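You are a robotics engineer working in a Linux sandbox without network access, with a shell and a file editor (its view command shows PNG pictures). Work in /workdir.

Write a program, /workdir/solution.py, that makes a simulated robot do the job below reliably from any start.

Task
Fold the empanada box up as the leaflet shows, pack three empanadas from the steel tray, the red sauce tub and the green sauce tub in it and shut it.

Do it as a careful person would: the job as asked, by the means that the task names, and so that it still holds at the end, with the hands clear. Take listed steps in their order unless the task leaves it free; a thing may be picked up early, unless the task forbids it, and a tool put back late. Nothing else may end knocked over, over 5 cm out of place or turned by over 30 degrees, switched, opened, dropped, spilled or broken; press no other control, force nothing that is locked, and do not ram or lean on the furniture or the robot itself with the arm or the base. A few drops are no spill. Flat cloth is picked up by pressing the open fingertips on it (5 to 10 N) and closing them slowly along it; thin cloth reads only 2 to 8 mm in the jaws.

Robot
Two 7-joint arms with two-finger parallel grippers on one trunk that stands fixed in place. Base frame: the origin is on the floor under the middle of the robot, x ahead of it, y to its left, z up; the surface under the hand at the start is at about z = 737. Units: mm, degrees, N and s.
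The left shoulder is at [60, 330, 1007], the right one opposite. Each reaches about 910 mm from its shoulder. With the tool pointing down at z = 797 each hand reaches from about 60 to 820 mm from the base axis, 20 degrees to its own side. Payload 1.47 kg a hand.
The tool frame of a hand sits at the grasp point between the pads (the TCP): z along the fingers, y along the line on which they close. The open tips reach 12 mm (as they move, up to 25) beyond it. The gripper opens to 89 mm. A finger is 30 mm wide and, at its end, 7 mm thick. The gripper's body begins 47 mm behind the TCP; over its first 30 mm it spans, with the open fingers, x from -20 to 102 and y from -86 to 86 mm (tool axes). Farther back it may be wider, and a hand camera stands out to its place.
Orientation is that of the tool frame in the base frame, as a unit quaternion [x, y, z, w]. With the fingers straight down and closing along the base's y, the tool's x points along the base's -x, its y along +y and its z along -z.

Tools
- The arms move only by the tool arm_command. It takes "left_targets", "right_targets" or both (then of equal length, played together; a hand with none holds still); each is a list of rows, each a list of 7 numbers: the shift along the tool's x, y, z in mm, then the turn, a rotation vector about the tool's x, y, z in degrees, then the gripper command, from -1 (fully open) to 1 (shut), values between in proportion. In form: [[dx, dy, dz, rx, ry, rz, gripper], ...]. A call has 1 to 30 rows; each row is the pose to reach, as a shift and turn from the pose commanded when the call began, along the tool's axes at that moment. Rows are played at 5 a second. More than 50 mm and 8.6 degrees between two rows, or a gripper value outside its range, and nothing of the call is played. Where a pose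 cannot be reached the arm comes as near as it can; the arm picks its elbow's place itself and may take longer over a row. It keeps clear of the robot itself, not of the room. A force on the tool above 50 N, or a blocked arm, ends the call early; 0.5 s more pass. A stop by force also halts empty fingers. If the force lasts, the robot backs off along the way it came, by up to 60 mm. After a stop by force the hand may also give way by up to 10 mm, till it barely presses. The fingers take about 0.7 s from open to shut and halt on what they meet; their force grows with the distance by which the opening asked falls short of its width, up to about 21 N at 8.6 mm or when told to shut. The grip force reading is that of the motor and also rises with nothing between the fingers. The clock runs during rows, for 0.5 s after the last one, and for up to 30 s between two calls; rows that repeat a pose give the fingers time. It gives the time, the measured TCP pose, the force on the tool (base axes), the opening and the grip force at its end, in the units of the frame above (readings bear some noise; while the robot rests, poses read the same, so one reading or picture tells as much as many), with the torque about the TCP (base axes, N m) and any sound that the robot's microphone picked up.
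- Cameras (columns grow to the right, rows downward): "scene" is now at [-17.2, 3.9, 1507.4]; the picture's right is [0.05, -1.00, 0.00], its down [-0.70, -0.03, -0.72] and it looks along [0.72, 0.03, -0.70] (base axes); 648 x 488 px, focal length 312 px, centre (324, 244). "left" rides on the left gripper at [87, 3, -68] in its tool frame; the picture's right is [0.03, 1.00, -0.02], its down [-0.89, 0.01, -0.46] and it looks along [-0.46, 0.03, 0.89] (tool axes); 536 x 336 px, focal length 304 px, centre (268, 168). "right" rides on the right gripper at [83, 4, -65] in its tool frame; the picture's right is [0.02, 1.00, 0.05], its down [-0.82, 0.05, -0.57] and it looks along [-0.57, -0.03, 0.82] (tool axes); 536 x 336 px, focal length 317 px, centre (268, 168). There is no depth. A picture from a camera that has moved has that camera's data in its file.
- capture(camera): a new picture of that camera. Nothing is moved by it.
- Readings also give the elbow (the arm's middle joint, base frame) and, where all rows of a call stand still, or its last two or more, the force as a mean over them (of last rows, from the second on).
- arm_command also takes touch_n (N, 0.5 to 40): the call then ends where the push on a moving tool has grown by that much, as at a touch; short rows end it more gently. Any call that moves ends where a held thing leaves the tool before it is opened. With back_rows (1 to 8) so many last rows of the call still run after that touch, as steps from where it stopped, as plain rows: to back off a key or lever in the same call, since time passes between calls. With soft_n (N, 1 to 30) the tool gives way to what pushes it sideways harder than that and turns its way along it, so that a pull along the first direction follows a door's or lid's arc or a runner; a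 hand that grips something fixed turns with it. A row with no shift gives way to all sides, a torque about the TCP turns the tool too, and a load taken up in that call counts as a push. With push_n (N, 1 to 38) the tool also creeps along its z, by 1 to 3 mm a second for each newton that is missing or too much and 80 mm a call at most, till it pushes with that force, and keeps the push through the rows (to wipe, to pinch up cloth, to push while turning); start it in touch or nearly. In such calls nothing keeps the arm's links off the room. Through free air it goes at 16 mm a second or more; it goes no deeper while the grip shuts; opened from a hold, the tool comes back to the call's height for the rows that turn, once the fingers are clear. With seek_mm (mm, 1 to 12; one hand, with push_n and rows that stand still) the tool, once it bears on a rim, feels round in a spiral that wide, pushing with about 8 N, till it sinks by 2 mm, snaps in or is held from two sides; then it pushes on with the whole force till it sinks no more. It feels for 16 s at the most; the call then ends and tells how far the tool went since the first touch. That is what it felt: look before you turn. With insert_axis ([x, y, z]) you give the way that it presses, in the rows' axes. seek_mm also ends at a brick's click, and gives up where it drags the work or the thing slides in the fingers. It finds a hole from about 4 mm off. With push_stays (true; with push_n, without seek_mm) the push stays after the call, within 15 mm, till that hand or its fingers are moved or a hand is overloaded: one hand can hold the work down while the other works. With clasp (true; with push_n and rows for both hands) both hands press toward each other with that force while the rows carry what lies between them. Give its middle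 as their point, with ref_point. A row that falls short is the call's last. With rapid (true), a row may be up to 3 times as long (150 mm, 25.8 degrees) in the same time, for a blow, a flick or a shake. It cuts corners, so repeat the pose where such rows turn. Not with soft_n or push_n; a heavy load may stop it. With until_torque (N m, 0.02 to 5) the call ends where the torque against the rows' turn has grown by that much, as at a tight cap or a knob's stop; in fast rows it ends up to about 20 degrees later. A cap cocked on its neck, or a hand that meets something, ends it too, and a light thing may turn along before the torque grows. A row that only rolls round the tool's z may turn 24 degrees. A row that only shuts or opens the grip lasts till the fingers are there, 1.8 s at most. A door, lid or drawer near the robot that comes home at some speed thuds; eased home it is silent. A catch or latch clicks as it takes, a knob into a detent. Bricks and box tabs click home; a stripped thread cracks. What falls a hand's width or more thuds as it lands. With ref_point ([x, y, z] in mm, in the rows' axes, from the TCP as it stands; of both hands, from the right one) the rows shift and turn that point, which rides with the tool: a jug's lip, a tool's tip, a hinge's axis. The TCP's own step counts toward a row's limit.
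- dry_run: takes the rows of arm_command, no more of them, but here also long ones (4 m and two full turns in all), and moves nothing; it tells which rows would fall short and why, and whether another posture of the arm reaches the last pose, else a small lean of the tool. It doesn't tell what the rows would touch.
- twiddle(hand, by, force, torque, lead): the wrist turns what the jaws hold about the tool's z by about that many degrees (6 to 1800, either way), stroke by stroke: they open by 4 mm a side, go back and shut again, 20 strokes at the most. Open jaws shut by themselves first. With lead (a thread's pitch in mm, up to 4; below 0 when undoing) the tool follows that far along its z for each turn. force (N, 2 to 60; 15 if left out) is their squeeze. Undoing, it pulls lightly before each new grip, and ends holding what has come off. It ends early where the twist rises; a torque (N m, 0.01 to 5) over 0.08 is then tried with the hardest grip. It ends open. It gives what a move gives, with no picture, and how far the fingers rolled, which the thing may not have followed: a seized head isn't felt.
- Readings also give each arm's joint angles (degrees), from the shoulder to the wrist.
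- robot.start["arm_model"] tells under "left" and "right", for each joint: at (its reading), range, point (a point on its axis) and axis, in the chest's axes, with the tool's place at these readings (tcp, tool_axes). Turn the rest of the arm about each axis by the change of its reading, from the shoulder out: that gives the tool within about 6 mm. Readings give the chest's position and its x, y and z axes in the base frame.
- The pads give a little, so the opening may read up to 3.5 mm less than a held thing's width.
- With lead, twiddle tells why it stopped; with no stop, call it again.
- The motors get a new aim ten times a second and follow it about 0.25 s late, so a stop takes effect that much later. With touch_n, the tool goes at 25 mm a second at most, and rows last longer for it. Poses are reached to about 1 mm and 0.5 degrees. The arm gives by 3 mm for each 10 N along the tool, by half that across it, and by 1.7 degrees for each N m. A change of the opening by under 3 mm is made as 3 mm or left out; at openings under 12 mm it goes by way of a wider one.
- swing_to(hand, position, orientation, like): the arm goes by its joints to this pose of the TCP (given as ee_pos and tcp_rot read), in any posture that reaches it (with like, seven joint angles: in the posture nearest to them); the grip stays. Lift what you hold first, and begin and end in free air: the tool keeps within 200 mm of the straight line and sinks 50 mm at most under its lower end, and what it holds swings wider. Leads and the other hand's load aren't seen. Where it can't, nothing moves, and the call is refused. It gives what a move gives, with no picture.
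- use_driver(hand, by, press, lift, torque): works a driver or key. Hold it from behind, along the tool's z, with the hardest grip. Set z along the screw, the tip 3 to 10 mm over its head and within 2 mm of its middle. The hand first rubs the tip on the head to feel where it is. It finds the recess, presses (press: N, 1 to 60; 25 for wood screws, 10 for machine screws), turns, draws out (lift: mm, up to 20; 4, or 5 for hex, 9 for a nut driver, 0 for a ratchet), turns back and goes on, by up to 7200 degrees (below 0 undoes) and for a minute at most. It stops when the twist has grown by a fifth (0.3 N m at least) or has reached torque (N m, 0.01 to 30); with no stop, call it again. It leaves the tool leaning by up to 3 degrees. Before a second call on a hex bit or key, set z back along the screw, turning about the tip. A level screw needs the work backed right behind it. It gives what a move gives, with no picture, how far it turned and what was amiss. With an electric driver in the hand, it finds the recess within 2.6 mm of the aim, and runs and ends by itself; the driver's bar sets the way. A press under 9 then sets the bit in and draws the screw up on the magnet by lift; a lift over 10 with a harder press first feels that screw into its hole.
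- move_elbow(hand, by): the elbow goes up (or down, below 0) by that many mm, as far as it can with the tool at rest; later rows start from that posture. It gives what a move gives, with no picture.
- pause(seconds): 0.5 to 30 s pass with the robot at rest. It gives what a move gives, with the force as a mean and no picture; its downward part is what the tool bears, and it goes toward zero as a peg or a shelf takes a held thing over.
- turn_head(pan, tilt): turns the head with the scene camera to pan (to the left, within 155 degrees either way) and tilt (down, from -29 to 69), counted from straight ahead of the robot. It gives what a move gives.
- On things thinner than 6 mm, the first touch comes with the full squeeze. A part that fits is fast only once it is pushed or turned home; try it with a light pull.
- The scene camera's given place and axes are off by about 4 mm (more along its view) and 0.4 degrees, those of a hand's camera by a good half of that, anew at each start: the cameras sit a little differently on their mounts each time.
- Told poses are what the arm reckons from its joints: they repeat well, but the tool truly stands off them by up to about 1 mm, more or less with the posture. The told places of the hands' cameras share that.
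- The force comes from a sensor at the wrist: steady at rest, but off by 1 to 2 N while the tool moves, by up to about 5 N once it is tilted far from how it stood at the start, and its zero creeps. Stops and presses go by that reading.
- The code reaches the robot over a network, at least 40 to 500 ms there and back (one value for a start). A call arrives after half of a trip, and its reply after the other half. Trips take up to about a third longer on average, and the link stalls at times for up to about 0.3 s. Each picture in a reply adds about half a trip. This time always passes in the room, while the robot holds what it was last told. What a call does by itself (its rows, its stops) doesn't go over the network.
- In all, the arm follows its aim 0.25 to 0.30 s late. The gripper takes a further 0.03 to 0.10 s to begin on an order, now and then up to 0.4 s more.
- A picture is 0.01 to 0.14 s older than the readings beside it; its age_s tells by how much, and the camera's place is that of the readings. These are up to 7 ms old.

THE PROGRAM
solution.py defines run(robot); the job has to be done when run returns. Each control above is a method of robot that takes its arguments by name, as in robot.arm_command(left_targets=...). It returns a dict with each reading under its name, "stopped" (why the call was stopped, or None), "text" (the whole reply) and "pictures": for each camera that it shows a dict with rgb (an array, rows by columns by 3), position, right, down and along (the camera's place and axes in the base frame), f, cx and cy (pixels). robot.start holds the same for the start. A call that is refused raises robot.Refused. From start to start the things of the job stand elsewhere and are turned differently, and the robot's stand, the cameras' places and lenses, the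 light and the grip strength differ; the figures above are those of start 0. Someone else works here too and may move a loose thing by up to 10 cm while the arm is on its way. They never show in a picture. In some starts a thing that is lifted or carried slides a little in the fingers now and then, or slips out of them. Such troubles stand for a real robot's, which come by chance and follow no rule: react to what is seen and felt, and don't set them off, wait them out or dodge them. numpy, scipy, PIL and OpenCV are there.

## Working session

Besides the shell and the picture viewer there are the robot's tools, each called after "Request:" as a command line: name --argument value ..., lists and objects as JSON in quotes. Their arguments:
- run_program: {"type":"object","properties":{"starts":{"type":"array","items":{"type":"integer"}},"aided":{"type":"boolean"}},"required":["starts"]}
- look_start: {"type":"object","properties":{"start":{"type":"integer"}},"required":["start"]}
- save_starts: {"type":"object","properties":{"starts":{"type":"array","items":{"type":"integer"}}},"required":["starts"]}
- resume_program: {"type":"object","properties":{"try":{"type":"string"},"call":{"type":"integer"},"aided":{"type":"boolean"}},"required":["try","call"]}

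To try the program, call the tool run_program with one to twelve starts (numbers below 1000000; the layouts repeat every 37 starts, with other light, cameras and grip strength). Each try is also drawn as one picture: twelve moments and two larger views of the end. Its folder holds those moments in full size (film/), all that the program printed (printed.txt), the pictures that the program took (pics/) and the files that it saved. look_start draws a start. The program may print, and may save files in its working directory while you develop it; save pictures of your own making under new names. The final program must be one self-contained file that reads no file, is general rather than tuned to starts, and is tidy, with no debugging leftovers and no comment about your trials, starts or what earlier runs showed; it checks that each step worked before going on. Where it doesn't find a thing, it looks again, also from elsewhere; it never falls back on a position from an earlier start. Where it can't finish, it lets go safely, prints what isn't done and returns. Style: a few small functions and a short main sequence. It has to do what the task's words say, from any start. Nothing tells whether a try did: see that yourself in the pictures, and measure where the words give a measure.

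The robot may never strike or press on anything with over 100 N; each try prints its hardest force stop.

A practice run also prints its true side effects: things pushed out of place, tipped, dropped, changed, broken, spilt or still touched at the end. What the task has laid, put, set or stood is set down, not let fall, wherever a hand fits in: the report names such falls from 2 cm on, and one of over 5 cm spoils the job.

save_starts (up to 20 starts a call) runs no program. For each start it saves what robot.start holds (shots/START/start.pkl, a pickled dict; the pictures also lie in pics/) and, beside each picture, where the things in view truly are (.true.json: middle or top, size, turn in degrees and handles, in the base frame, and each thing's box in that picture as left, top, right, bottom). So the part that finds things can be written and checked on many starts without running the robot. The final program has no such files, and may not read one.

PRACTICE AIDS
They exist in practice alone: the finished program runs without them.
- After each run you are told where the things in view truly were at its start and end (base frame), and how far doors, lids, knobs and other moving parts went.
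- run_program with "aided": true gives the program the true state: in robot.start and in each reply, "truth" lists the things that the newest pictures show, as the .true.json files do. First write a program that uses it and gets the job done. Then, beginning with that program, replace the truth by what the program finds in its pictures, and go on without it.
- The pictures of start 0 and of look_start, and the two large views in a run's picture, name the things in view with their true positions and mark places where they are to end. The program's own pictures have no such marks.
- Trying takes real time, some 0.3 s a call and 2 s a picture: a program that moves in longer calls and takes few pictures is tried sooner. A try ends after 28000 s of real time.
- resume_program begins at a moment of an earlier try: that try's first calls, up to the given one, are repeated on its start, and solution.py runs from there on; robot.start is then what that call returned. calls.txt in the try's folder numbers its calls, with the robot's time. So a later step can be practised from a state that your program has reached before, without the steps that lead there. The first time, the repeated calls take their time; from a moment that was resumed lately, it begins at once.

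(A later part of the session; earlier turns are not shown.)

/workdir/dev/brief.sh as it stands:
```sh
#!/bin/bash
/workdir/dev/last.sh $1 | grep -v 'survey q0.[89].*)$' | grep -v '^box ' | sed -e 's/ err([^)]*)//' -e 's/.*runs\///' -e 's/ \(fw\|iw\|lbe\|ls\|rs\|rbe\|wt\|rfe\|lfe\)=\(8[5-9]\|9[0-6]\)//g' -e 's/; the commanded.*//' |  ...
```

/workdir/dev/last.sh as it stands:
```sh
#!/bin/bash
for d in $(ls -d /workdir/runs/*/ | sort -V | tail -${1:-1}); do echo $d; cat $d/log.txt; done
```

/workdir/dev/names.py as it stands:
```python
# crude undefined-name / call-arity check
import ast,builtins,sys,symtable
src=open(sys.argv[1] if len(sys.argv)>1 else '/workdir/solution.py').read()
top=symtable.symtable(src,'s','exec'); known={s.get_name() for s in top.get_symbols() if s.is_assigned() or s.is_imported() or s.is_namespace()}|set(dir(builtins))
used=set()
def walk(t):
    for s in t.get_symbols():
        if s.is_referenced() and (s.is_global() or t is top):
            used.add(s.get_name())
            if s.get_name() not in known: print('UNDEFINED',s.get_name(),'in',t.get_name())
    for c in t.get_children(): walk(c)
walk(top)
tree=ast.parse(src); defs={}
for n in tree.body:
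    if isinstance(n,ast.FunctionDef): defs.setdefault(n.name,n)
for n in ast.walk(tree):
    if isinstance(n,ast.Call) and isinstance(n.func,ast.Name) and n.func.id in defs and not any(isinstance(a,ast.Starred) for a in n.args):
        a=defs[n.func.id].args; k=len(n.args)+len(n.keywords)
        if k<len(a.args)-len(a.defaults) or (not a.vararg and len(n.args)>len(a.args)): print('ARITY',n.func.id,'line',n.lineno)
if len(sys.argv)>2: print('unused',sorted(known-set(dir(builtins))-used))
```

Request:
run_program --starts '[37,39,40,42,43,47]' --aided true

```text
start 37: the program ran to its end; ended at 465 s after 211 calls; force stops 0; side effects: none; picture: runs/074_start37/film.png
truly, at the start (base frame, mm): empanada box middle [548.0, 227.0, 738.0], turned -10.0 degrees; empanada middle [579.0, -161.0, 755.0], turned -111.0 degrees; empanada box inside top [548.0, 228.0, 739.0], turned -10.0 degrees; empanada middle [715.0, -198.0, 755.0], turned -110.0 degrees; empanada middle [636.0, -212.0, 755.0], turned -120.0 degrees; sauce tub middle [495.0, -203.0, 755.0], turned -88.0 degrees; sauce tub middle [521.0, -99.0, 755.0], turned -156.0 degrees; steel tray middle [615.0, -180.0, 743.0], turned -104.0 degrees; empanada box left front ear middle [396.0, 128.0, 738.0], turned to -0.0 degrees (shut 90.0, open 0.0); empanada box front wall middle [527.0, 104.0, 738.0], turned to -0.0 degrees (shut 90.0, open 0.0); empanada box left side middle [416.0, 249.0, 738.0], turned to 0.0 degrees (shut 90.0, open 0.0); empanada box wall top middle [522.0, 74.0, 738.0], turned to -0.0 degrees (shut 90.0, open 0.0); empanada box inner wall middle [516.0, 45.0, 738.0], turned to -0.0 degrees (shut 90.0, open 0.0); empanada box left back ear middle [437.0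, 370.0, 738.0], turned to 0.0 degrees (shut 90.0, open 0.0); empanada box right front ear middle [658.0, 83.0, 738.0], turned to -0.0 degrees (shut 90.0, open 0.0); empanada box back wall middle [569.0, 349.0, 738.0], turned to -0.0 degrees (shut 90.0, open 0.0)
truly, at the end (base frame, mm): empanada box middle [521.0, 140.0, 738.0], turned 0.0 degrees; empanada middle [579.0, -161.0, 755.0], turned -111.0 degrees; empanada box inside top [521.0, 142.0, 739.0], turned 0.0 degrees; sauce tub middle [495.0, -203.0, 755.0], turned -88.0 degrees; sauce tub middle [521.0, -99.0, 755.0], turned -156.0 degrees; empanada box wall top middle [520.0, 47.0, 794.0], turned to 87.7 degrees (shut 90.0, open 0.0); empanada box front wall middle [520.0, 44.0, 766.0], turned to 89.5 degrees (shut 90.0, open 0.0); empanada box inner wall middle [521.0, 50.0, 767.0], turned to 91.5 degrees (shut 90.0, open 0.0); empanada box right front ear middle [597.0, 46.0, 766.0], turned to 89.6 degrees (shut 90.0, open 0.0); empanada box lid flap middle [523.0, 336.0, 975.0], turned to 0.4 degrees (shut 90.0, open 0.0); empanada box left side middle [416.0, 141.0, 766.0], turned to 90.0 degrees (shut 90.0, open 0.0); empanada box right side middle [626.0, 140.0, 766.0], turned to 90.1 degrees (shut 90.0, open 0.0); empanada box left back ear middle [446.0, 235.0, 766.0], turned to 89.0 degrees (shut 90.0, open 0.0); empanada box right back ear middle [598.0, 234.0, 766.0], turned to 89.2 degrees (shut 90.0, open 0.0); empanada box back wall middle [522.0, 258.0, 756.0], turned to 40.6 degrees (shut 90.0, open 0.0); empanada box lid middle [523.0, 305.0, 863.0], turned to 33.5 degrees (shut 90.0, open 0.0)
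truly, parts that move: empanada box left front ear turns from 90 (shut) to 0 (open) degrees: -0 at the start, -32.9 to 148.3 on the way, 89.6 at the end; empanada box front wall turns from 90 (shut) to 0 (open) degrees: -0 at the start, -10 to 90.5 on the way, 89.5 at the end; empanada box left side turns from 90 (shut) to 0 (open) degrees: 0 at the start, 0 to 151.4 on the way, 90 at the end; empanada box wall top turns from 90 (shut) to 0 (open) degrees: -0 at the start, -3.6 to 96.5 on the way, 87.7 at the end; empanada box inner wall turns from 90 (shut) to 0 (open) degrees: -0 at the start, -2.9 to 100.8 on the way, 91.5 at the end; empanada box left back ear turns from 90 (shut) to 0 (open) degrees: 0 at the start, -33 to 150.2 on the way, 89 at the end; empanada box right front ear turns from 90 (shut) to 0 (open) degrees: -0 at the start, -4.2 to 145 on the way, 89.6 at the end; empanada box back wall turns from 90 (shut) to 0 (open) degrees: -0 at the start, -4.2 to 90.4 on the way, 40.6 at the end

start 39: the program ran to its end; ended at 458 s after 198 calls; force stops 0; side effects: none; picture: runs/074_start39/film.png
truly, at the start (base frame, mm): empanada box middle [558.0, 212.0, 731.0], turned 21.0 degrees; empanada middle [563.0, -126.0, 748.0], turned 109.0 degrees; empanada box inside top [558.0, 213.0, 732.0], turned 21.0 degrees; empanada middle [628.0, -108.0, 748.0], turned -67.0 degrees; empanada middle [507.0, -171.0, 748.0], turned 137.0 degrees; sauce tub middle [457.0, -228.0, 750.0], turned -146.0 degrees; sauce tub middle [433.0, -132.0, 750.0], turned 95.0 degrees; steel tray middle [535.0, -134.0, 737.0], turned -67.0 degrees; empanada box left side middle [441.0, 167.0, 731.0], turned to 0.0 degrees (shut 90.0, open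 0.0); empanada box left back ear middle [397.0, 282.0, 731.0], turned to 0.0 degrees (shut 90.0, open 0.0); empanada box left front ear middle [485.0, 54.0, 731.0], turned to -0.0 degrees (shut 90.0, open 0.0); empanada box back wall middle [513.0, 329.0, 731.0], turned to -0.0 degrees (shut 90.0, open 0.0); empanada box front wall middle [604.0, 95.0, 731.0], turned to -0.0 degrees (shut 90.0, open 0.0); empanada box left lid wing middle [359.0, 405.0, 731.0], turned to 0.0 degrees (shut 90.0, open 0.0); empanada box wall top middle [615.0, 65.0, 731.0], turned to -0.0 degrees (shut 90.0, open 0.0); empanada box lid middle [469.0, 443.0, 731.0], turned to 0.0 degrees (shut 90.0, open 0.0)
truly, at the end (base frame, mm): empanada box middle [507.0, 158.0, 731.0], turned -1.0 degrees; empanada middle [563.0, -126.0, 748.0], turned 109.0 degrees; empanada box inside top [507.0, 159.0, 732.0], turned -1.0 degrees; empanada middle [628.0, -108.0, 748.0], turned -67.0 degrees; empanada middle [507.0, -171.0, 748.0], turned 137.0 degrees; sauce tub middle [457.0, -228.0, 750.0], turned -146.0 degrees; sauce tub middle [433.0, -132.0, 750.0], turned 95.0 degrees; empanada box wall top middle [505.0, 64.0, 790.0], turned to 87.6 degrees (shut 90.0, open 0.0); empanada box front wall middle [505.0, 61.0, 761.0], turned to 89.6 degrees (shut 90.0, open 0.0); empanada box inner wall middle [505.0, 66.0, 761.0], turned to 91.6 degrees (shut 90.0, open 0.0); empanada box lid flap middle [511.0, 372.0, 966.0], turned to 1.1 degrees (shut 90.0, open 0.0); empanada box left side middle [411.0, 160.0, 761.0], turned to 90.6 degrees (shut 90.0, open 0.0); empanada box right side middle [603.0, 156.0, 761.0], turned to 91.2 degrees (shut 90.0, open 0.0); steel tray middle [535.0, -134.0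, 737.0], turned -67.0 degrees; empanada box left back ear middle [442.0, 253.0, 760.0], turned to 89.3 degrees (shut 90.0, open 0.0); empanada box right back ear middle [575.0, 251.0, 760.0], turned to 89.1 degrees (shut 90.0, open 0.0)
truly, parts that move: empanada box left side turns from 90 (shut) to 0 (open) degrees: 0 at the start, 0 to 154.2 on the way, 90.6 at the end; empanada box left back ear turns from 90 (shut) to 0 (open) degrees: 0 at the start, -44.7 to 151.1 on the way, 89.3 at the end; empanada box left front ear turns from 90 (shut) to 0 (open) degrees: -0 at the start, -45 to 147.6 on the way, 89.6 at the end; empanada box back wall turns from 90 (shut) to 0 (open) degrees: -0 at the start, -4.4 to 90.4 on the way, 39.2 at the end; empanada box front wall turns from 90 (shut) to 0 (open) degrees: -0 at the start, -10 to 90.4 on the way, 89.6 at the end; empanada box left lid wing turns from 90 (shut) to 0 (open) degrees: 0 at the start, 0 to 0.2 on the way, 0.1 at the end; empanada box wall top turns from 90 (shut) to 0 (open) degrees: -0 at the start, -3 to 94 on the way, 87.6 at the end; empanada box lid turns from 90 (shut) to 0 (open) degrees: 0 at the start, -2.9 to 64.9 on the way, 32.5 at the end

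start 40: the program ran to its end; ended at 527 s after 211 calls; force stops 0; side effects: the hand isn't clear of eb sauce red; picture: runs/074_start40/film.png
truly, at the start (base frame, mm): empanada box middle [612.0, 233.0, 735.0], turned -7.0 degrees; empanada middle [523.0, -111.0, 753.0], turned -6.0 degrees; empanada box inside top [612.0, 235.0, 736.0], turned -7.0 degrees; empanada middle [506.0, -247.0, 753.0], turned 175.0 degrees; empanada middle [529.0, -177.0, 753.0], turned -175.0 degrees; sauce tub middle [587.0, -59.0, 753.0], turned -43.0 degrees; sauce tub middle [502.0, -42.0, 753.0], turned 96.0 degrees; empanada box left front ear middle [453.0, 125.0, 735.0], turned to -0.0 degrees (shut 90.0, open 0.0); empanada box left side middle [469.0, 252.0, 735.0], turned to 0.0 degrees (shut 90.0, open 0.0); empanada box front wall middle [596.0, 108.0, 735.0], turned to -0.0 degrees (shut 90.0, open 0.0); empanada box wall top middle [592.0, 77.0, 735.0], turned to -0.0 degrees (shut 90.0, open 0.0); empanada box inner wall middle [588.0, 47.0, 735.0], turned to -0.0 degrees (shut 90.0, open 0.0); steel tray middle [522.0, -155.0, 739.0], turned 172.0 degrees; empanada box left back ear middle [486.0, 376.0, 735.0], turned to 0.0 degrees (shut 90.0, open 0.0); empanada box back wall middle [628.0, 359.0, 735.0], turned to -0.0 degrees (shut 90.0, open 0.0); empanada box right front ear middle [738.0, 88.0, 735.0], turned to -0.0 degrees (shut 90.0, open 0.0)
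truly, at the end (base frame, mm): empanada box middle [548.0, 142.0, 735.0], turned 5.0 degrees; empanada middle [523.0, -111.0, 753.0], turned -6.0 degrees; empanada box inside top [548.0, 143.0, 736.0], turned 5.0 degrees; empanada middle [506.0, -247.0, 753.0], turned 175.0 degrees; empanada middle [529.0, -177.0, 753.0], turned -175.0 degrees; sauce tub middle [587.0, -59.0, 753.0], turned -43.0 degrees; sauce tub middle [502.0, -42.0, 753.0], turned 96.0 degrees; empanada box wall top middle [556.0, 46.0, 791.0], turned to 86.8 degrees (shut 90.0, open 0.0); empanada box front wall middle [556.0, 44.0, 763.0], turned to 89.5 degrees (shut 90.0, open 0.0); empanada box inner wall middle [556.0, 49.0, 764.0], turned to 92.5 degrees (shut 90.0, open 0.0); empanada box right front ear middle [640.0, 53.0, 763.0], turned to 89.6 degrees (shut 90.0, open 0.0); empanada box lid flap middle [530.0, 348.0, 975.0], turned to 1.2 degrees (shut 90.0, open 0.0); empanada box right side middle [663.0, 152.0, 763.0], turned to 90.0 degrees (shut 90.0, open 0.0); empanada box left side middle [433.0, 132.0, 763.0], turned to 90.7 degrees (shut 90.0, open 0.0); steel tray middle [522.0, -155.0, 739.0], turned 172.0 degrees; empanada box right back ear middle [625.0, 246.0, 763.0], turned to 89.8 degrees (shut 90.0, open 0.0)
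truly, parts that move: empanada box left front ear turns from 90 (shut) to 0 (open) degrees: -0 at the start, -42.7 to 147.6 on the way, 89.6 at the end; empanada box left side turns from 90 (shut) to 0 (open) degrees: 0 at the start, 0 to 153.7 on the way, 90.7 at the end; empanada box front wall turns from 90 (shut) to 0 (open) degrees: -0 at the start, -11.1 to 90.5 on the way, 89.5 at the end; empanada box wall top turns from 90 (shut) to 0 (open) degrees: -0 at the start, -3.6 to 92.4 on the way, 86.8 at the end; empanada box inner wall turns from 90 (shut) to 0 (open) degrees: -0 at the start, -3 to 101.5 on the way, 92.5 at the end; empanada box left back ear turns from 90 (shut) to 0 (open) degrees: 0 at the start, -42.8 to 149.8 on the way, 88.8 at the end; empanada box back wall turns from 90 (shut) to 0 (open) degrees: -0 at the start, -2.4 to 90.4 on the way, 40.8 at the end; empanada box right front ear turns from 90 (shut) to 0 (open) degrees: -0 at the start, -3.4 to 146 on the way, 89.6 at the end

start 42: the program ran to its end; ended at 567 s after 236 calls; force stops 0; side effects: none; picture: runs/074_start42/film.png
truly, at the start (base frame, mm): empanada box middle [426.0, 419.0, 734.0], turned -11.0 degrees; empanada middle [517.0, -15.0, 753.0], turned -134.0 degrees; empanada box inside top [426.0, 420.0, 735.0], turned -11.0 degrees; empanada middle [467.0, 32.0, 753.0], turned -128.0 degrees; empanada middle [568.0, -61.0, 753.0], turned -127.0 degrees; sauce tub middle [419.0, 91.0, 753.0], turned 116.0 degrees; sauce tub middle [383.0, 29.0, 753.0], turned -111.0 degrees; steel tray middle [494.0, 5.0, 739.0], turned -130.0 degrees; empanada box back wall middle [448.0, 529.0, 734.0], turned to -0.0 degrees (shut 90.0,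 open 0.0); empanada box left side middle [288.0, 447.0, 734.0], turned to 0.0 degrees (shut 90.0, open 0.0); empanada box right side middle [563.0, 391.0, 734.0], turned to 0.0 degrees (shut 90.0, open 0.0); empanada box right back ear middle [585.0, 501.0, 734.0], turned to 0.0 degrees (shut 90.0, open 0.0); empanada box front wall middle [403.0, 308.0, 734.0], turned to -0.0 degrees (shut 90.0, open 0.0); empanada box lid middle [470.0, 636.0, 734.0], turned to 0.0 degrees (shut 90.0, open 0.0); empanada box wall top middle [398.0, 282.0, 734.0], turned to -0.0 degrees (shut 90.0, open 0.0); empanada box left lid wing middle [342.0, 666.0, 734.0], turned to 0.0 degrees (shut 90.0, open 0.0)
truly, at the end (base frame, mm): empanada box middle [377.0, 328.0, 734.0], turned 0.0 degrees; empanada middle [517.0, -15.0, 753.0], turned -134.0 degrees; empanada box inside top [377.0, 329.0, 735.0], turned 0.0 degrees; empanada middle [467.0, 32.0, 753.0], turned -128.0 degrees; empanada middle [568.0, -61.0, 753.0], turned -127.0 degrees; sauce tub middle [419.0, 91.0, 753.0], turned 116.0 degrees; empanada box wall top middle [376.0, 242.0, 783.0], turned to 87.3 degrees (shut 90.0, open 0.0); empanada box front wall middle [376.0, 240.0, 758.0], turned to 89.5 degrees (shut 90.0, open 0.0); empanada box inner wall middle [376.0, 245.0, 759.0], turned to 91.9 degrees (shut 90.0, open 0.0); empanada box lid flap middle [378.0, 488.0, 954.0], turned to 0.6 degrees (shut 90.0, open 0.0); empanada box right side middle [492.0, 327.0, 758.0], turned to 90.1 degrees (shut 90.0, open 0.0); empanada box left side middle [262.0, 329.0, 758.0], turned to 91.3 degrees (shut 90.0, open 0.0); empanada box left back ear middle [288.0, 413.0, 757.0], turned to 93.3 degrees (shut 90.0,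 open 0.0); empanada box right back ear middle [466.0, 413.0, 758.0], turned to 90.7 degrees (shut 90.0, open 0.0); empanada box back wall middle [377.0, 433.0, 751.0], turned to 44.9 degrees (shut 90.0, open 0.0); empanada box lid middle [377.0, 468.0, 851.0], turned to 33.6 degrees (shut 90.0, open 0.0)
truly, parts that move: empanada box back wall turns from 90 (shut) to 0 (open) degrees: -0 at the start, -3.5 to 90.6 on the way, 44.9 at the end; empanada box left side turns from 90 (shut) to 0 (open) degrees: 0 at the start, 0 to 149.7 on the way, 91.3 at the end; empanada box right side turns from 90 (shut) to 0 (open) degrees: 0 at the start, 0 to 144.1 on the way, 90.1 at the end; empanada box right back ear turns from 90 (shut) to 0 (open) degrees: 0 at the start, -3.2 to 153.1 on the way, 90.7 at the end; empanada box front wall turns from 90 (shut) to 0 (open) degrees: -0 at the start, -11.5 to 90.5 on the way, 89.5 at the end; empanada box lid turns from 90 (shut) to 0 (open) degrees: 0 at the start, -1.9 to 63.3 on the way, 33.6 at the end; empanada box wall top turns from 90 (shut) to 0 (open) degrees: -0 at the start, -5 to 98.1 on the way, 87.3 at the end; empanada box left lid wing turns from 90 (shut) to 0 (open) degrees: 0 at the start, 0 to 0.2 on the way, 0.2 at the end

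start 43: the program ran to its end; ended at 468 s after 198 calls; force stops 0; side effects: none; picture: runs/074_start43/film.png
truly, at the start (base frame, mm): empanada box middle [473.0, 263.0, 733.0], turned 13.0 degrees; empanada middle [487.0, -74.0, 751.0], turned 122.0 degrees; empanada box inside top [473.0, 264.0, 734.0], turned 13.0 degrees; empanada middle [357.0, -136.0, 751.0], turned 144.0 degrees; empanada middle [427.0, -103.0, 751.0], turned 119.0 degrees; sauce tub middle [519.0, 8.0, 751.0], turned 111.0 degrees; sauce tub middle [552.0, -45.0, 751.0], turned 115.0 degrees; empanada box back wall middle [446.0, 377.0, 733.0], turned to -0.0 degrees (shut 90.0, open 0.0); empanada box right back ear middle [583.0, 408.0, 733.0], turned to 0.0 degrees (shut 90.0, open 0.0); empanada box right side middle [610.0, 295.0, 733.0], turned to 0.0 degrees (shut 90.0, open 0.0); empanada box left back ear middle [310.0, 344.0, 733.0], turned to 0.0 degrees (shut 90.0, open 0.0); empanada box left side middle [337.0, 231.0, 733.0], turned to 0.0 degrees (shut 90.0, open 0.0); empanada box lid middle [420.0, 487.0, 733.0], turned to 0.0 degrees (shut 90.0, open 0.0); steel tray middle [452.0, -87.0, 738.0], turned 123.0 degrees; empanada box front wall middle [500.0, 149.0, 733.0], turned to -0.0 degrees (shut 90.0, open 0.0); empanada box right lid wing middle [547.0, 521.0, 733.0], turned to 0.0 degrees (shut 90.0, open 0.0)
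truly, at the end (base frame, mm): empanada box middle [418.0, 212.0, 733.0], turned -11.0 degrees; empanada box inside top [418.0, 213.0, 734.0], turned -11.0 degrees; empanada middle [357.0, -136.0, 751.0], turned 144.0 degrees; empanada box wall top middle [401.0, 126.0, 788.0], turned to 87.4 degrees (shut 90.0, open 0.0); empanada box front wall middle [400.0, 124.0, 760.0], turned to 89.5 degrees (shut 90.0, open 0.0); empanada box inner wall middle [401.0, 129.0, 761.0], turned to 91.8 degrees (shut 90.0, open 0.0); empanada box right front ear middle [481.0, 111.0, 760.0], turned to 89.6 degrees (shut 90.0, open 0.0); empanada box lid flap middle [453.0, 387.0, 960.0], turned to 1.2 degrees (shut 90.0, open 0.0); empanada box right side middle [529.0, 190.0, 760.0], turned to 89.8 degrees (shut 90.0, open 0.0); empanada box left side middle [308.0, 235.0, 760.0], turned to 89.9 degrees (shut 90.0, open 0.0); empanada box right back ear middle [517.0, 281.0, 760.0], turned to 90.6 degrees (shut 90.0, open 0.0); empanada box left back ear middle [353.0, 314.0, 760.0], turned to 90.3 degrees (shut 90.0, open 0.0); empanada box back wall middle [440.0, 320.0, 752.0], turned to 42.7 degrees (shut 90.0, open 0.0); steel tray middle [452.0, -87.0, 738.0], turned 123.0 degrees; empanada box lid middle [448.0, 361.0, 854.0], turned to 33.0 degrees (shut 90.0, open 0.0); empanada box left lid wing middle [319.0, 387.0, 857.0], turned to 0.1 degrees (shut 90.0, open 0.0)
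truly, parts that move: empanada box back wall turns from 90 (shut) to 0 (open) degrees: -0 at the start, -3.5 to 90.5 on the way, 42.7 at the end; empanada box right back ear turns from 90 (shut) to 0 (open) degrees: 0 at the start, -1.5 to 153.4 on the way, 90.6 at the end; empanada box right side turns from 90 (shut) to 0 (open) degrees: 0 at the start, 0 to 143.9 on the way, 89.8 at the end; empanada box left back ear turns from 90 (shut) to 0 (open) degrees: 0 at the start, -28.5 to 152.9 on the way, 90.3 at the end; empanada box left side turns from 90 (shut) to 0 (open) degrees: 0 at the start, 0 to 150.4 on the way, 89.9 at the end; empanada box lid turns from 90 (shut) to 0 (open) degrees: 0 at the start, -2.2 to 63.3 on the way, 33 at the end; empanada box front wall turns from 90 (shut) to 0 (open) degrees: -0 at the start, -9.4 to 90.5 on the way, 89.5 at the end; empanada box right lid wing turns from 90 (shut) to 0 (open) degrees: 0 at the start, 0 to 0.6 on the way, 0.5 at the end

start 47: the program ran to its end; ended at 483 s after 222 calls; force stops 0; side effects: none; picture: runs/074_start47/film.png
truly, at the start (base frame, mm): empanada box middle [554.0, 119.0, 736.0], turned 35.0 degrees; empanada middle [544.0, -217.0, 755.0], turned 22.0 degrees; empanada box inside top [554.0, 120.0, 737.0], turned 35.0 degrees; empanada middle [570.0, -280.0, 754.0], turned 11.0 degrees; empanada middle [520.0, -154.0, 755.0], turned 3.0 degrees; sauce tub middle [601.0, -355.0, 755.0], turned 22.0 degrees; sauce tub middle [513.0, -369.0, 755.0], turned -97.0 degrees; empanada box left back ear middle [367.0, 134.0, 736.0], turned to 0.0 degrees (shut 90.0, open 0.0); empanada box left side middle [435.0, 36.0, 736.0], turned to 0.1 degrees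 (shut 90.0, open 0.0); empanada box back wall middle [485.0, 219.0, 736.0], turned to 0.0 degrees (shut 90.0, open 0.0); steel tray middle [557.0, -247.0, 742.0], turned 8.0 degrees; empanada box left lid wing middle [303.0, 240.0, 735.0], turned to -0.0 degrees (shut 90.0, open 0.0); empanada box left front ear middle [505.0, -64.0, 736.0], turned to -0.0 degrees (shut 90.0, open 0.0); empanada box lid middle [418.0, 315.0, 736.0], turned to -0.0 degrees (shut 90.0, open 0.0); empanada box front wall middle [624.0, 19.0, 736.0], turned to -0.0 degrees (shut 90.0, open 0.0); empanada box wall top middle [642.0, -6.0, 736.0], turned to -0.0 degrees (shut 90.0, open 0.0)
truly, at the end (base frame, mm): empanada box middle [513.0, 108.0, 735.0], turned -4.0 degrees; empanada middle [543.0, -217.0, 753.0], turned 22.0 degrees; empanada box inside top [513.0, 109.0, 736.0], turned -4.0 degrees; empanada middle [519.0, -154.0, 753.0], turned 4.0 degrees; sauce tub middle [513.0, -369.0, 755.0], turned -96.0 degrees; empanada box wall top middle [507.0, 18.0, 794.0], turned to 86.7 degrees (shut 90.0, open 0.0); empanada box front wall middle [507.0, 15.0, 765.0], turned to 89.5 degrees (shut 90.0, open 0.0); empanada box inner wall middle [507.0, 21.0, 765.0], turned to 92.6 degrees (shut 90.0, open 0.0); empanada box right front ear middle [592.0, 12.0, 764.0], turned to 89.6 degrees (shut 90.0, open 0.0); empanada box lid flap middle [526.0, 298.0, 969.0], turned to -0.1 degrees (shut 90.0, open 0.0); empanada box left side middle [397.0, 116.0, 765.0], turned to 90.6 degrees (shut 90.0, open 0.0); empanada box right side middle [629.0, 100.0, 765.0], turned to 89.8 degrees (shut 90.0, open 0.0); empanada box left back ear middle [432.0, 204.0, 764.0], turned to 88.7 degrees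 (shut 90.0, open 0.0); empanada box right back ear middle [606.0, 193.0, 764.0], turned to 87.1 degrees (shut 90.0, open 0.0); empanada box back wall middle [521.0, 222.0, 755.0], turned to 41.1 degrees (shut 90.0, open 0.0); empanada box lid middle [524.0, 267.0, 859.0], turned to 33.3 degrees (shut 90.0, open 0.0)
truly, parts that move: empanada box left back ear turns from 90 (shut) to 0 (open) degrees: 0 at the start, -44.1 to 149.8 on the way, 88.7 at the end; empanada box left side turns from 90 (shut) to 0 (open) degrees: 0.1 at the start, 0.1 to 154 on the way, 90.6 at the end; empanada box back wall turns from 90 (shut) to 0 (open) degrees: 0 at the start, -1.1 to 90.4 on the way, 41.1 at the end; empanada box left lid wing turns from 90 (shut) to 0 (open) degrees: -0 at the start, -0 to -0 on the way, 0 at the end; empanada box left front ear turns from 90 (shut) to 0 (open) degrees: -0 at the start, -44.1 to 148.7 on the way, 89.6 at the end; empanada box lid turns from 90 (shut) to 0 (open) degrees: -0 at the start, -2.4 to 64.5 on the way, 33.3 at the end; empanada box front wall turns from 90 (shut) to 0 (open) degrees: -0 at the start, -9.6 to 90.4 on the way, 89.5 at the end; empanada box wall top turns from 90 (shut) to 0 (open) degrees: -0 at the start, -3.3 to 93.4 on the way, 86.7 at the end
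```

```bash
cd /workdir && dev/brief.sh 6 | grep -v 'survey q0.[89].*back=[34][0-9]/[34?][0-9]*\( lid=[23][0-9]/[23][0-9]\)*$'
```

```text
074_start37/
318 #151 survey q0.88 at(447,315,9) front=94/90
#208 FAIL main:1525 > run:1385 > fold_lid:1157 > fold:1131 > survey:1468 KeyError(slice(None, 1, None))
left [ 439.  145. 1025.] J [  39.  -11.  -12.  119.   -2.   72. -152.] F [0. 0. 0.]
right [ 568. -245.  986.] J [ 121.  -45.  -88.  101.  -46.   84. -139.] F [0. 0. 0.]
462 #211 look end bw=41 box(521,140,738)y0 t0 l=34
pinches 2.0 2.0 2.0 6.4 6.4
074_start39/
230 #105 survey q0.92 at(419,323,10) nfe=82/85
#195 FAIL main:1525 > run:1385 > fold_lid:1157 > fold:1131 > survey:1468 KeyError(slice(None, 1, None))
left [ 420.  194. 1072.] J [  83.  -31.  -48.  117.  -22.   85. -139.] F [0. 0. 0.]
right [ 493. -272. 1020.] J [  93.  -34.  -69.  115.  -32.   80. -146.] F [0. 0. 0.]
453 #198 look end box(507,158,731)y-1 t0 lf=1
pinches 2.0 2.0 2.0 6.3 6.9
074_start40/
#208 FAIL main:1525 > run:1385 > fold_lid:1157 > fold:1131 > survey:1468 KeyError(slice(None, 1, None))
left [ 437.  152. 1004.] J [  48.  -12.  -21.  123.   -5.   69. -151.] F [0. 0. 0.]
right [ 411. -212. 1049.] J [  89.  -41.  -51.  122.  -31.   86. -132.] F [0. 0. 0.]
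520 #211 look end box(548,142,735)y5 t0 lf=1
pinches 1.9 1.9 1.9 6.3 6.7
074_start42/
376 #166 survey q0.84 at(361,384,9) front=95/90
438 #192 survey q0.94 at(376,328,0) nbe=83/86
#233 FAIL main:1525 > run:1385 > fold_lid:1157 > fold:1131 > survey:1468 KeyError(slice(None, 1, None))
left [ 435.  470. 1073.] J [-81. -26.  49. 114.  19.  83. 142.] F [0. 0. 0.]
right [ 522.  -12. 1016.] J [  13.   18.   25.   88.   -8.   76. -140.] F [0. 0. 0.]
562 #236 look end bw=45 box(377,328,734)y0 t0 l=34 lf=1
pinches 2.0 2.0 2.0 6.3 6.3
074_start43/
#195 FAIL main:1525 > run:1385 > fold_lid:1157 > fold:1131 > survey:1468 KeyError(slice(None, 1, None))
left [ 467.  327. 1002.] J [  78.  -37.  -63.  123.  -33.   78. -151.] F [0. 0. 0.]
right [ 439. -145. 1052.] J [  65.  -14.  -34.  115.   -8.   77. -147.] F [0. 0. 0.]
464 #198 look end bw=43 box(418,212,733)y-11 t0 l=33 lf=1
pinches 2.0 2.0 2.0 6.4 6.9
074_start47/
#4 SHORT right run>measure_blank>look_for_blank>park aim [ 390. -539. 1109.] off [ 10. 110. -46.] 74.0 J [ 124. -104.  -23.  113.  -70.  156. -175.] wrist 523
419 #200 survey q0.92 at(513,107,-4) fbe=84/87
#219 FAIL main:1525 > run:1385 > fold_lid:1157 > fold:1131 > survey:1468 KeyError(slice(None, 1, None))
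left [ 447.  118. 1035.] J [  44.   -7.  -14.  114.   -2.   74. -150.] F [0. 0. 0.]
right [ 407. -345. 1029.] J [  70.  -50.  -51.  129.  -36.   88. -147.] F [0. 0. 0.]
478 #222 look end bw=41 box(513,108,735)y-4 t0 l=33
pinches 2.0 2.0 2.0 6.2 6.6
```

```bash
cd /workdir && ls . src dev && wc -l src/*.py && cat dev/exp.py && cat dev/mk.sh && cat dev/full.py && cat dev/dbg.py
```

```text
.:
__pycache__
dev
pics
runs
shots
solution.py
src
start0

dev:
brief.sh
dbg.py
dry.py
ed.py
exp.py
full.py
last.sh
layouts.pkl
lib0.py
mk.sh
mont.py
names.py
off.py
ortho.py
pics.sh
rect.py
res.py
rest.py
show.py
sv.py
t_find.py
t_food.py
t_leaf.py
t_lid.py
t_lost.py
t_shape.py
t_swing.py
trays.py

src:
a_core.py
b_sight.py
c_find.py
d_fold.py
e_pack.py
f_main.py
  313 src/a_core.py
  221 src/b_sight.py
  246 src/c_find.py
  386 src/d_fold.py
  208 src/e_pack.py
   18 src/f_main.py
 1392 total
NAMES={'left side':'near side','right side':'far side','left front ear':'near front ear','right front ear':'far front ear','left back ear':'near back ear','right back ear':'far back ear','front wall':'front','wall top':'top','inner wall':'inner','back wall':'back','lid':'lid','left lid wing':'near wing','right lid wing':'far wing','lid flap':'flap'}
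def short(n): return ''.join(w[0] for w in n.split()) if ' ' in n else n
import pickle,copy,traceback,builtins
def print(a): log('PRINT',a.replace('Trying again: ','')[:75])
CHEAT=False; WORLD={}
_refit=refit; QS=[]
def refit(*a): QS.append(_refit(*a)); return QS[-1]
_survey=survey
def survey(rig,hand,box,*a,**k):
    r=rig.robot; before=copy.deepcopy(box.__dict__); r.truth={}; n0=r.__dict__.get('n',0)
    QS.clear()
    try: _survey(rig,hand,box,*a,**k); q=QS[-1]
    finally:
        if len(QS)>1: log('#%d LOST'%n0,fm(np.array(QS)*10))
        with open('surveys.pkl','ab') as f: pickle.dump(dict(n0=n0,n=r.n,before=before,after=copy.deepcopy(box.__dict__),args=a,world=WORLD,error=rig.error,white=rig.white,truth=r.truth,holds=[(h.holds,h.gap,h.lens,h.squint) for h in rig.hands]),f)
    o='%.0f #%d survey q%.2f'%(r.t,r.n,q or 0); T={NAMES[n]:t['now'] for n,t in r.truth.items() if n in NAMES}
    if 'box' in r.truth:
        p,yaw=r.true_frame(); d=box.local(p); o+=' at(%d,%d,%.0f) err(%.1f,%.1f,%.1f)'%(*p[:2],yaw,*d[:2],yaw-box.yaw)+(' TILT%s'%r.truth['box']['tilt'] if r.truth['box']['tilt'] else '')
        if CHEAT and np.linalg.norm(d[:2])>4: box.origin[:2]=p[:2]; box.yaw=yaw; o+=' CHEAT'
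    for n,v in box.angle.items():
        t=T.get(n)
        if n in('top','inner'): continue
        if (n in('back','lid') and t is not None and abs(t-r.seen.get(n+'.',0))>3) or (len(a)>2 and n in a[2][:1] and (n in('lid','back') or abs(v-before['angle'][n])>5)) or (t is not None and abs(t-v)>7.5):
            o+=' %s=%.0f/%s'%(short(n),v,'?' if t is None else round(t))
            if t is not None: r.seen[n+'.']=t
            if CHEAT and t is not None and abs(t-v)>8: box.angle[n]=t; o+='CHEAT'
    if '=' in o or q<.7 or 'box' in r.truth and (np.linalg.norm(d[:2])>2.5 or np.linalg.norm(p-r.seen.get('at',0))>6): log(o)
    if 'box' in r.truth: r.seen['at']=p
    return q
_surround=surround
def surround(right,item,R,room):
    r=right.robot; t=min(r.items,key=lambda i:np.linalg.norm(i['centre']-item.origin)) if r.items else None
    n=r.n
    try: _surround(right,item,R,room)
    except Failed:
        log('#%d take'%n,item.kind,'room',fm(room),'tip',fm(item.local(right.p+right.R@tip(right.opening()))),(right.reply['stopped'] or '')[11:18],fm(right.read('wrist_force'))); raise
_squeeze=squeeze
def squeeze(right,item): _squeeze(right,item); right.robot.__dict__.setdefault('pinches',[]).append('%.0fN'%right.read('grip_force'))
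_sd=set_down
def set_down(h,box,w):
    x=_sd(h,box,w); h.robot.pinches.append('(%.0f)'%((h.p+60*h.R[:,2]*x)[2]-w[0][2])); return x
_pinch=Hand.pinch
def pinch(s,*a):
    try: _pinch(s,*a)
    finally: s.robot.__dict__.setdefault('pinches',[]).append(round(s.opening(),1))
Hand.pinch=pinch
_arrive=Hand.arrive
def arrive(s,reply,w,pushed):
    why=_arrive(s,reply,w,pushed)
    if why=='it fell short':
        p,R=s.measured(); r=s.robot
        log('#%d SHORT'%r.n,s.side,'>'.join(f.name for f in traceback.extract_stack()[-6:-2]),'aim',w[0].round(),'off',(p-w[0]).round(),np.linalg.norm(rotvec(R.T@w[1])).round(),'J',s.read('joint angles').round(),'wrist %d'%np.linalg.norm(w[0]-247*w[1][:,2]-SHOULDER[s.side]))
    return why
Hand.arrive=arrive
_run=run
def run(robot):
    robot=Spy(robot); rig=None
    if not all(k in (robot.start.get('pictures') or {}) for k in SHOULDER):
        robot.start=dict(robot.pause(seconds=.5)); robot.start['pictures']={k:robot.capture(camera=k)['pictures'][k] for k in SHOULDER}
    try: rig=Rig(robot); main(robot,rig)
    except Exception as e:
        log('#%d FAIL'%robot.n,' > '.join('%s:%d'%(f.name,f.lineno) for f in traceback.extract_tb(e.__traceback__)[1:]),repr(e)[:260])
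        for h in rig.hands: log(h.side,h.p.round(),'J',h.read('joint angles').round(),'F',h.read('wrist_force')); robot.capture(camera=h.side)
        robot.look('end')
    log('pinches',*robot.__dict__.get('pinches',[]))
def trace(robot,k=4):
    """moves in short calls and looks after each"""
    robot.verbose=True; _m=Hand.move
    def move(s,*w,step=40.,turn=8.,**o):
        if o or not robot.verbose: return _m(s,*w,step=step,turn=turn,**o)
        todo=list(s.steps(w,step,turn))
        for i in range(0,len(todo),k): _m(s,*todo[i:i+k],step=50,turn=8.5); robot.look()
    Hand.move=move
#!/bin/bash
# build an experiment: sources + debug + stdin
cd /workdir; cat src/[a-y]_*.py dev/dbg.py dev/exp.py - > solution.py; python3 -m py_compile solution.py; python3 dev/names.py
_bte=bring_to_edge
def bring_to_edge(rig,box,table,tray):
    rig.robot.ref=box
    log('box %.1f %.1f %.1f z%.1f'%(box.W,box.D,box.H,box.origin[2]),'table',table.origin[0],round(table.yaw,1),'tray',fm(tray.origin),tray.yaw)
    WORLD.update(table=(table.origin,table.yaw),tray=(tray.origin,tray.yaw))
    _bte(rig,box,table,tray)
def main(robot,rig): _run(robot); robot.look('end')

# ======== development only
np.set_printoptions(precision=1,suppress=True,linewidth=200)
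def log(*a):
    with open('log.txt','a') as f: f.write(' '.join(map(str,a))+'\n')
def fm(v): return ','.join('%.1f'%x for x in np.ravel(v))
class Spy:
    def __init__(s,robot):
        s.r=robot; s.start=robot.start; s.Refused=robot.Refused; s.truth={}; s.seen={}; s.verbose=False; s.ref=Frame((0,0,0),0); s.t=0; s.items=[]
        s.take(robot.start)
    def take(s,r):
        s.t=r.get('t',s.t)
        its=[t for t in r.get('truth') or [] if t['name'] in('empanada','sauce tub')]
        if its: s.items=its
        for t in r.get('truth') or []:
            s.truth[t['name'].replace('empanada box','').strip() or 'box']=t
    def news(s):
        o=[]
        for n,t in sorted(s.truth.items()):
            x=None
            if 'now' in t: x='%s=%d'%(''.join(w[0] for w in n.split()),round(t['now'])); s.seen.setdefault(n,x.split('=')[0]+'=0')
            if n=='box': x='box(%d,%d,%d)y%.0f t%s'%(*t['centre'],t['yaw'],t['tilt'])
            if x and s.seen.get(n)!=x: o.append(x); s.seen[n]=x
        return ' '.join(o)
    def note(s,*a): log('%.0f'%s.t,*a,s.news())
    def __getattr__(s,name):
        f=getattr(s.r,name)
        def g(**kw):
            r=f(**kw); s.take(r); s.n=s.__dict__.get('n',0)+1
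            if name=='capture':
                import pickle
                with open('caps.pkl','ab') as fh: pickle.dump((s.n,s.__dict__.get('tag',''),{**s.__dict__.get('last',s.start),**r}),fh)
            if 'left_ee_pos' in r: s.last=r
            extra={k:v for k,v in r.items() if not k.startswith(('left','right','chest','head','stop')) and k not in('t','text','truth','pictures','taken','heard')}
            extra={k:v for k,v in extra.items() if not re.search(r'up to \d N',k)}
            st=r.get('stopped') or ''
            for w in ('thud','crack'):
                if w in r.get('text',''): i=r['text'].index(w); log('SOUND',r['text'][max(0,i-30):i+30].replace('\n','|'))
            if 'as much as was asked' in st: st='TOUCH'
            if name=='arm_command' and (s.verbose or extra or st not in('','TOUCH')):
                for h in('left','right'):
                    if h+'_targets' in kw:
                        F=np.array(r[h+'_wrist_force'])@s.ref.axes
                        s.note('#%d'%s.n,h[0],fm(s.ref.local(r[h+'_ee_pos'])),'F',fm(F),'g%.0f'%r[h+'_finger_gap'],st[11:75],*extra)
            elif extra and name not in('dry_run','capture'): s.note(name,extra)
            return r
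        return g
    def look(s,tag=''):
        s.capture(camera='scene'); x=s.news()
        if x or tag: log('%.0f #%d look'%(s.t,s.n),tag,x)
    def true_frame(s):
        t=s.truth['box']; yaw=t['yaw']
        return vec(*t['centre'][:2],t['foot_top_z'][0]),yaw
```

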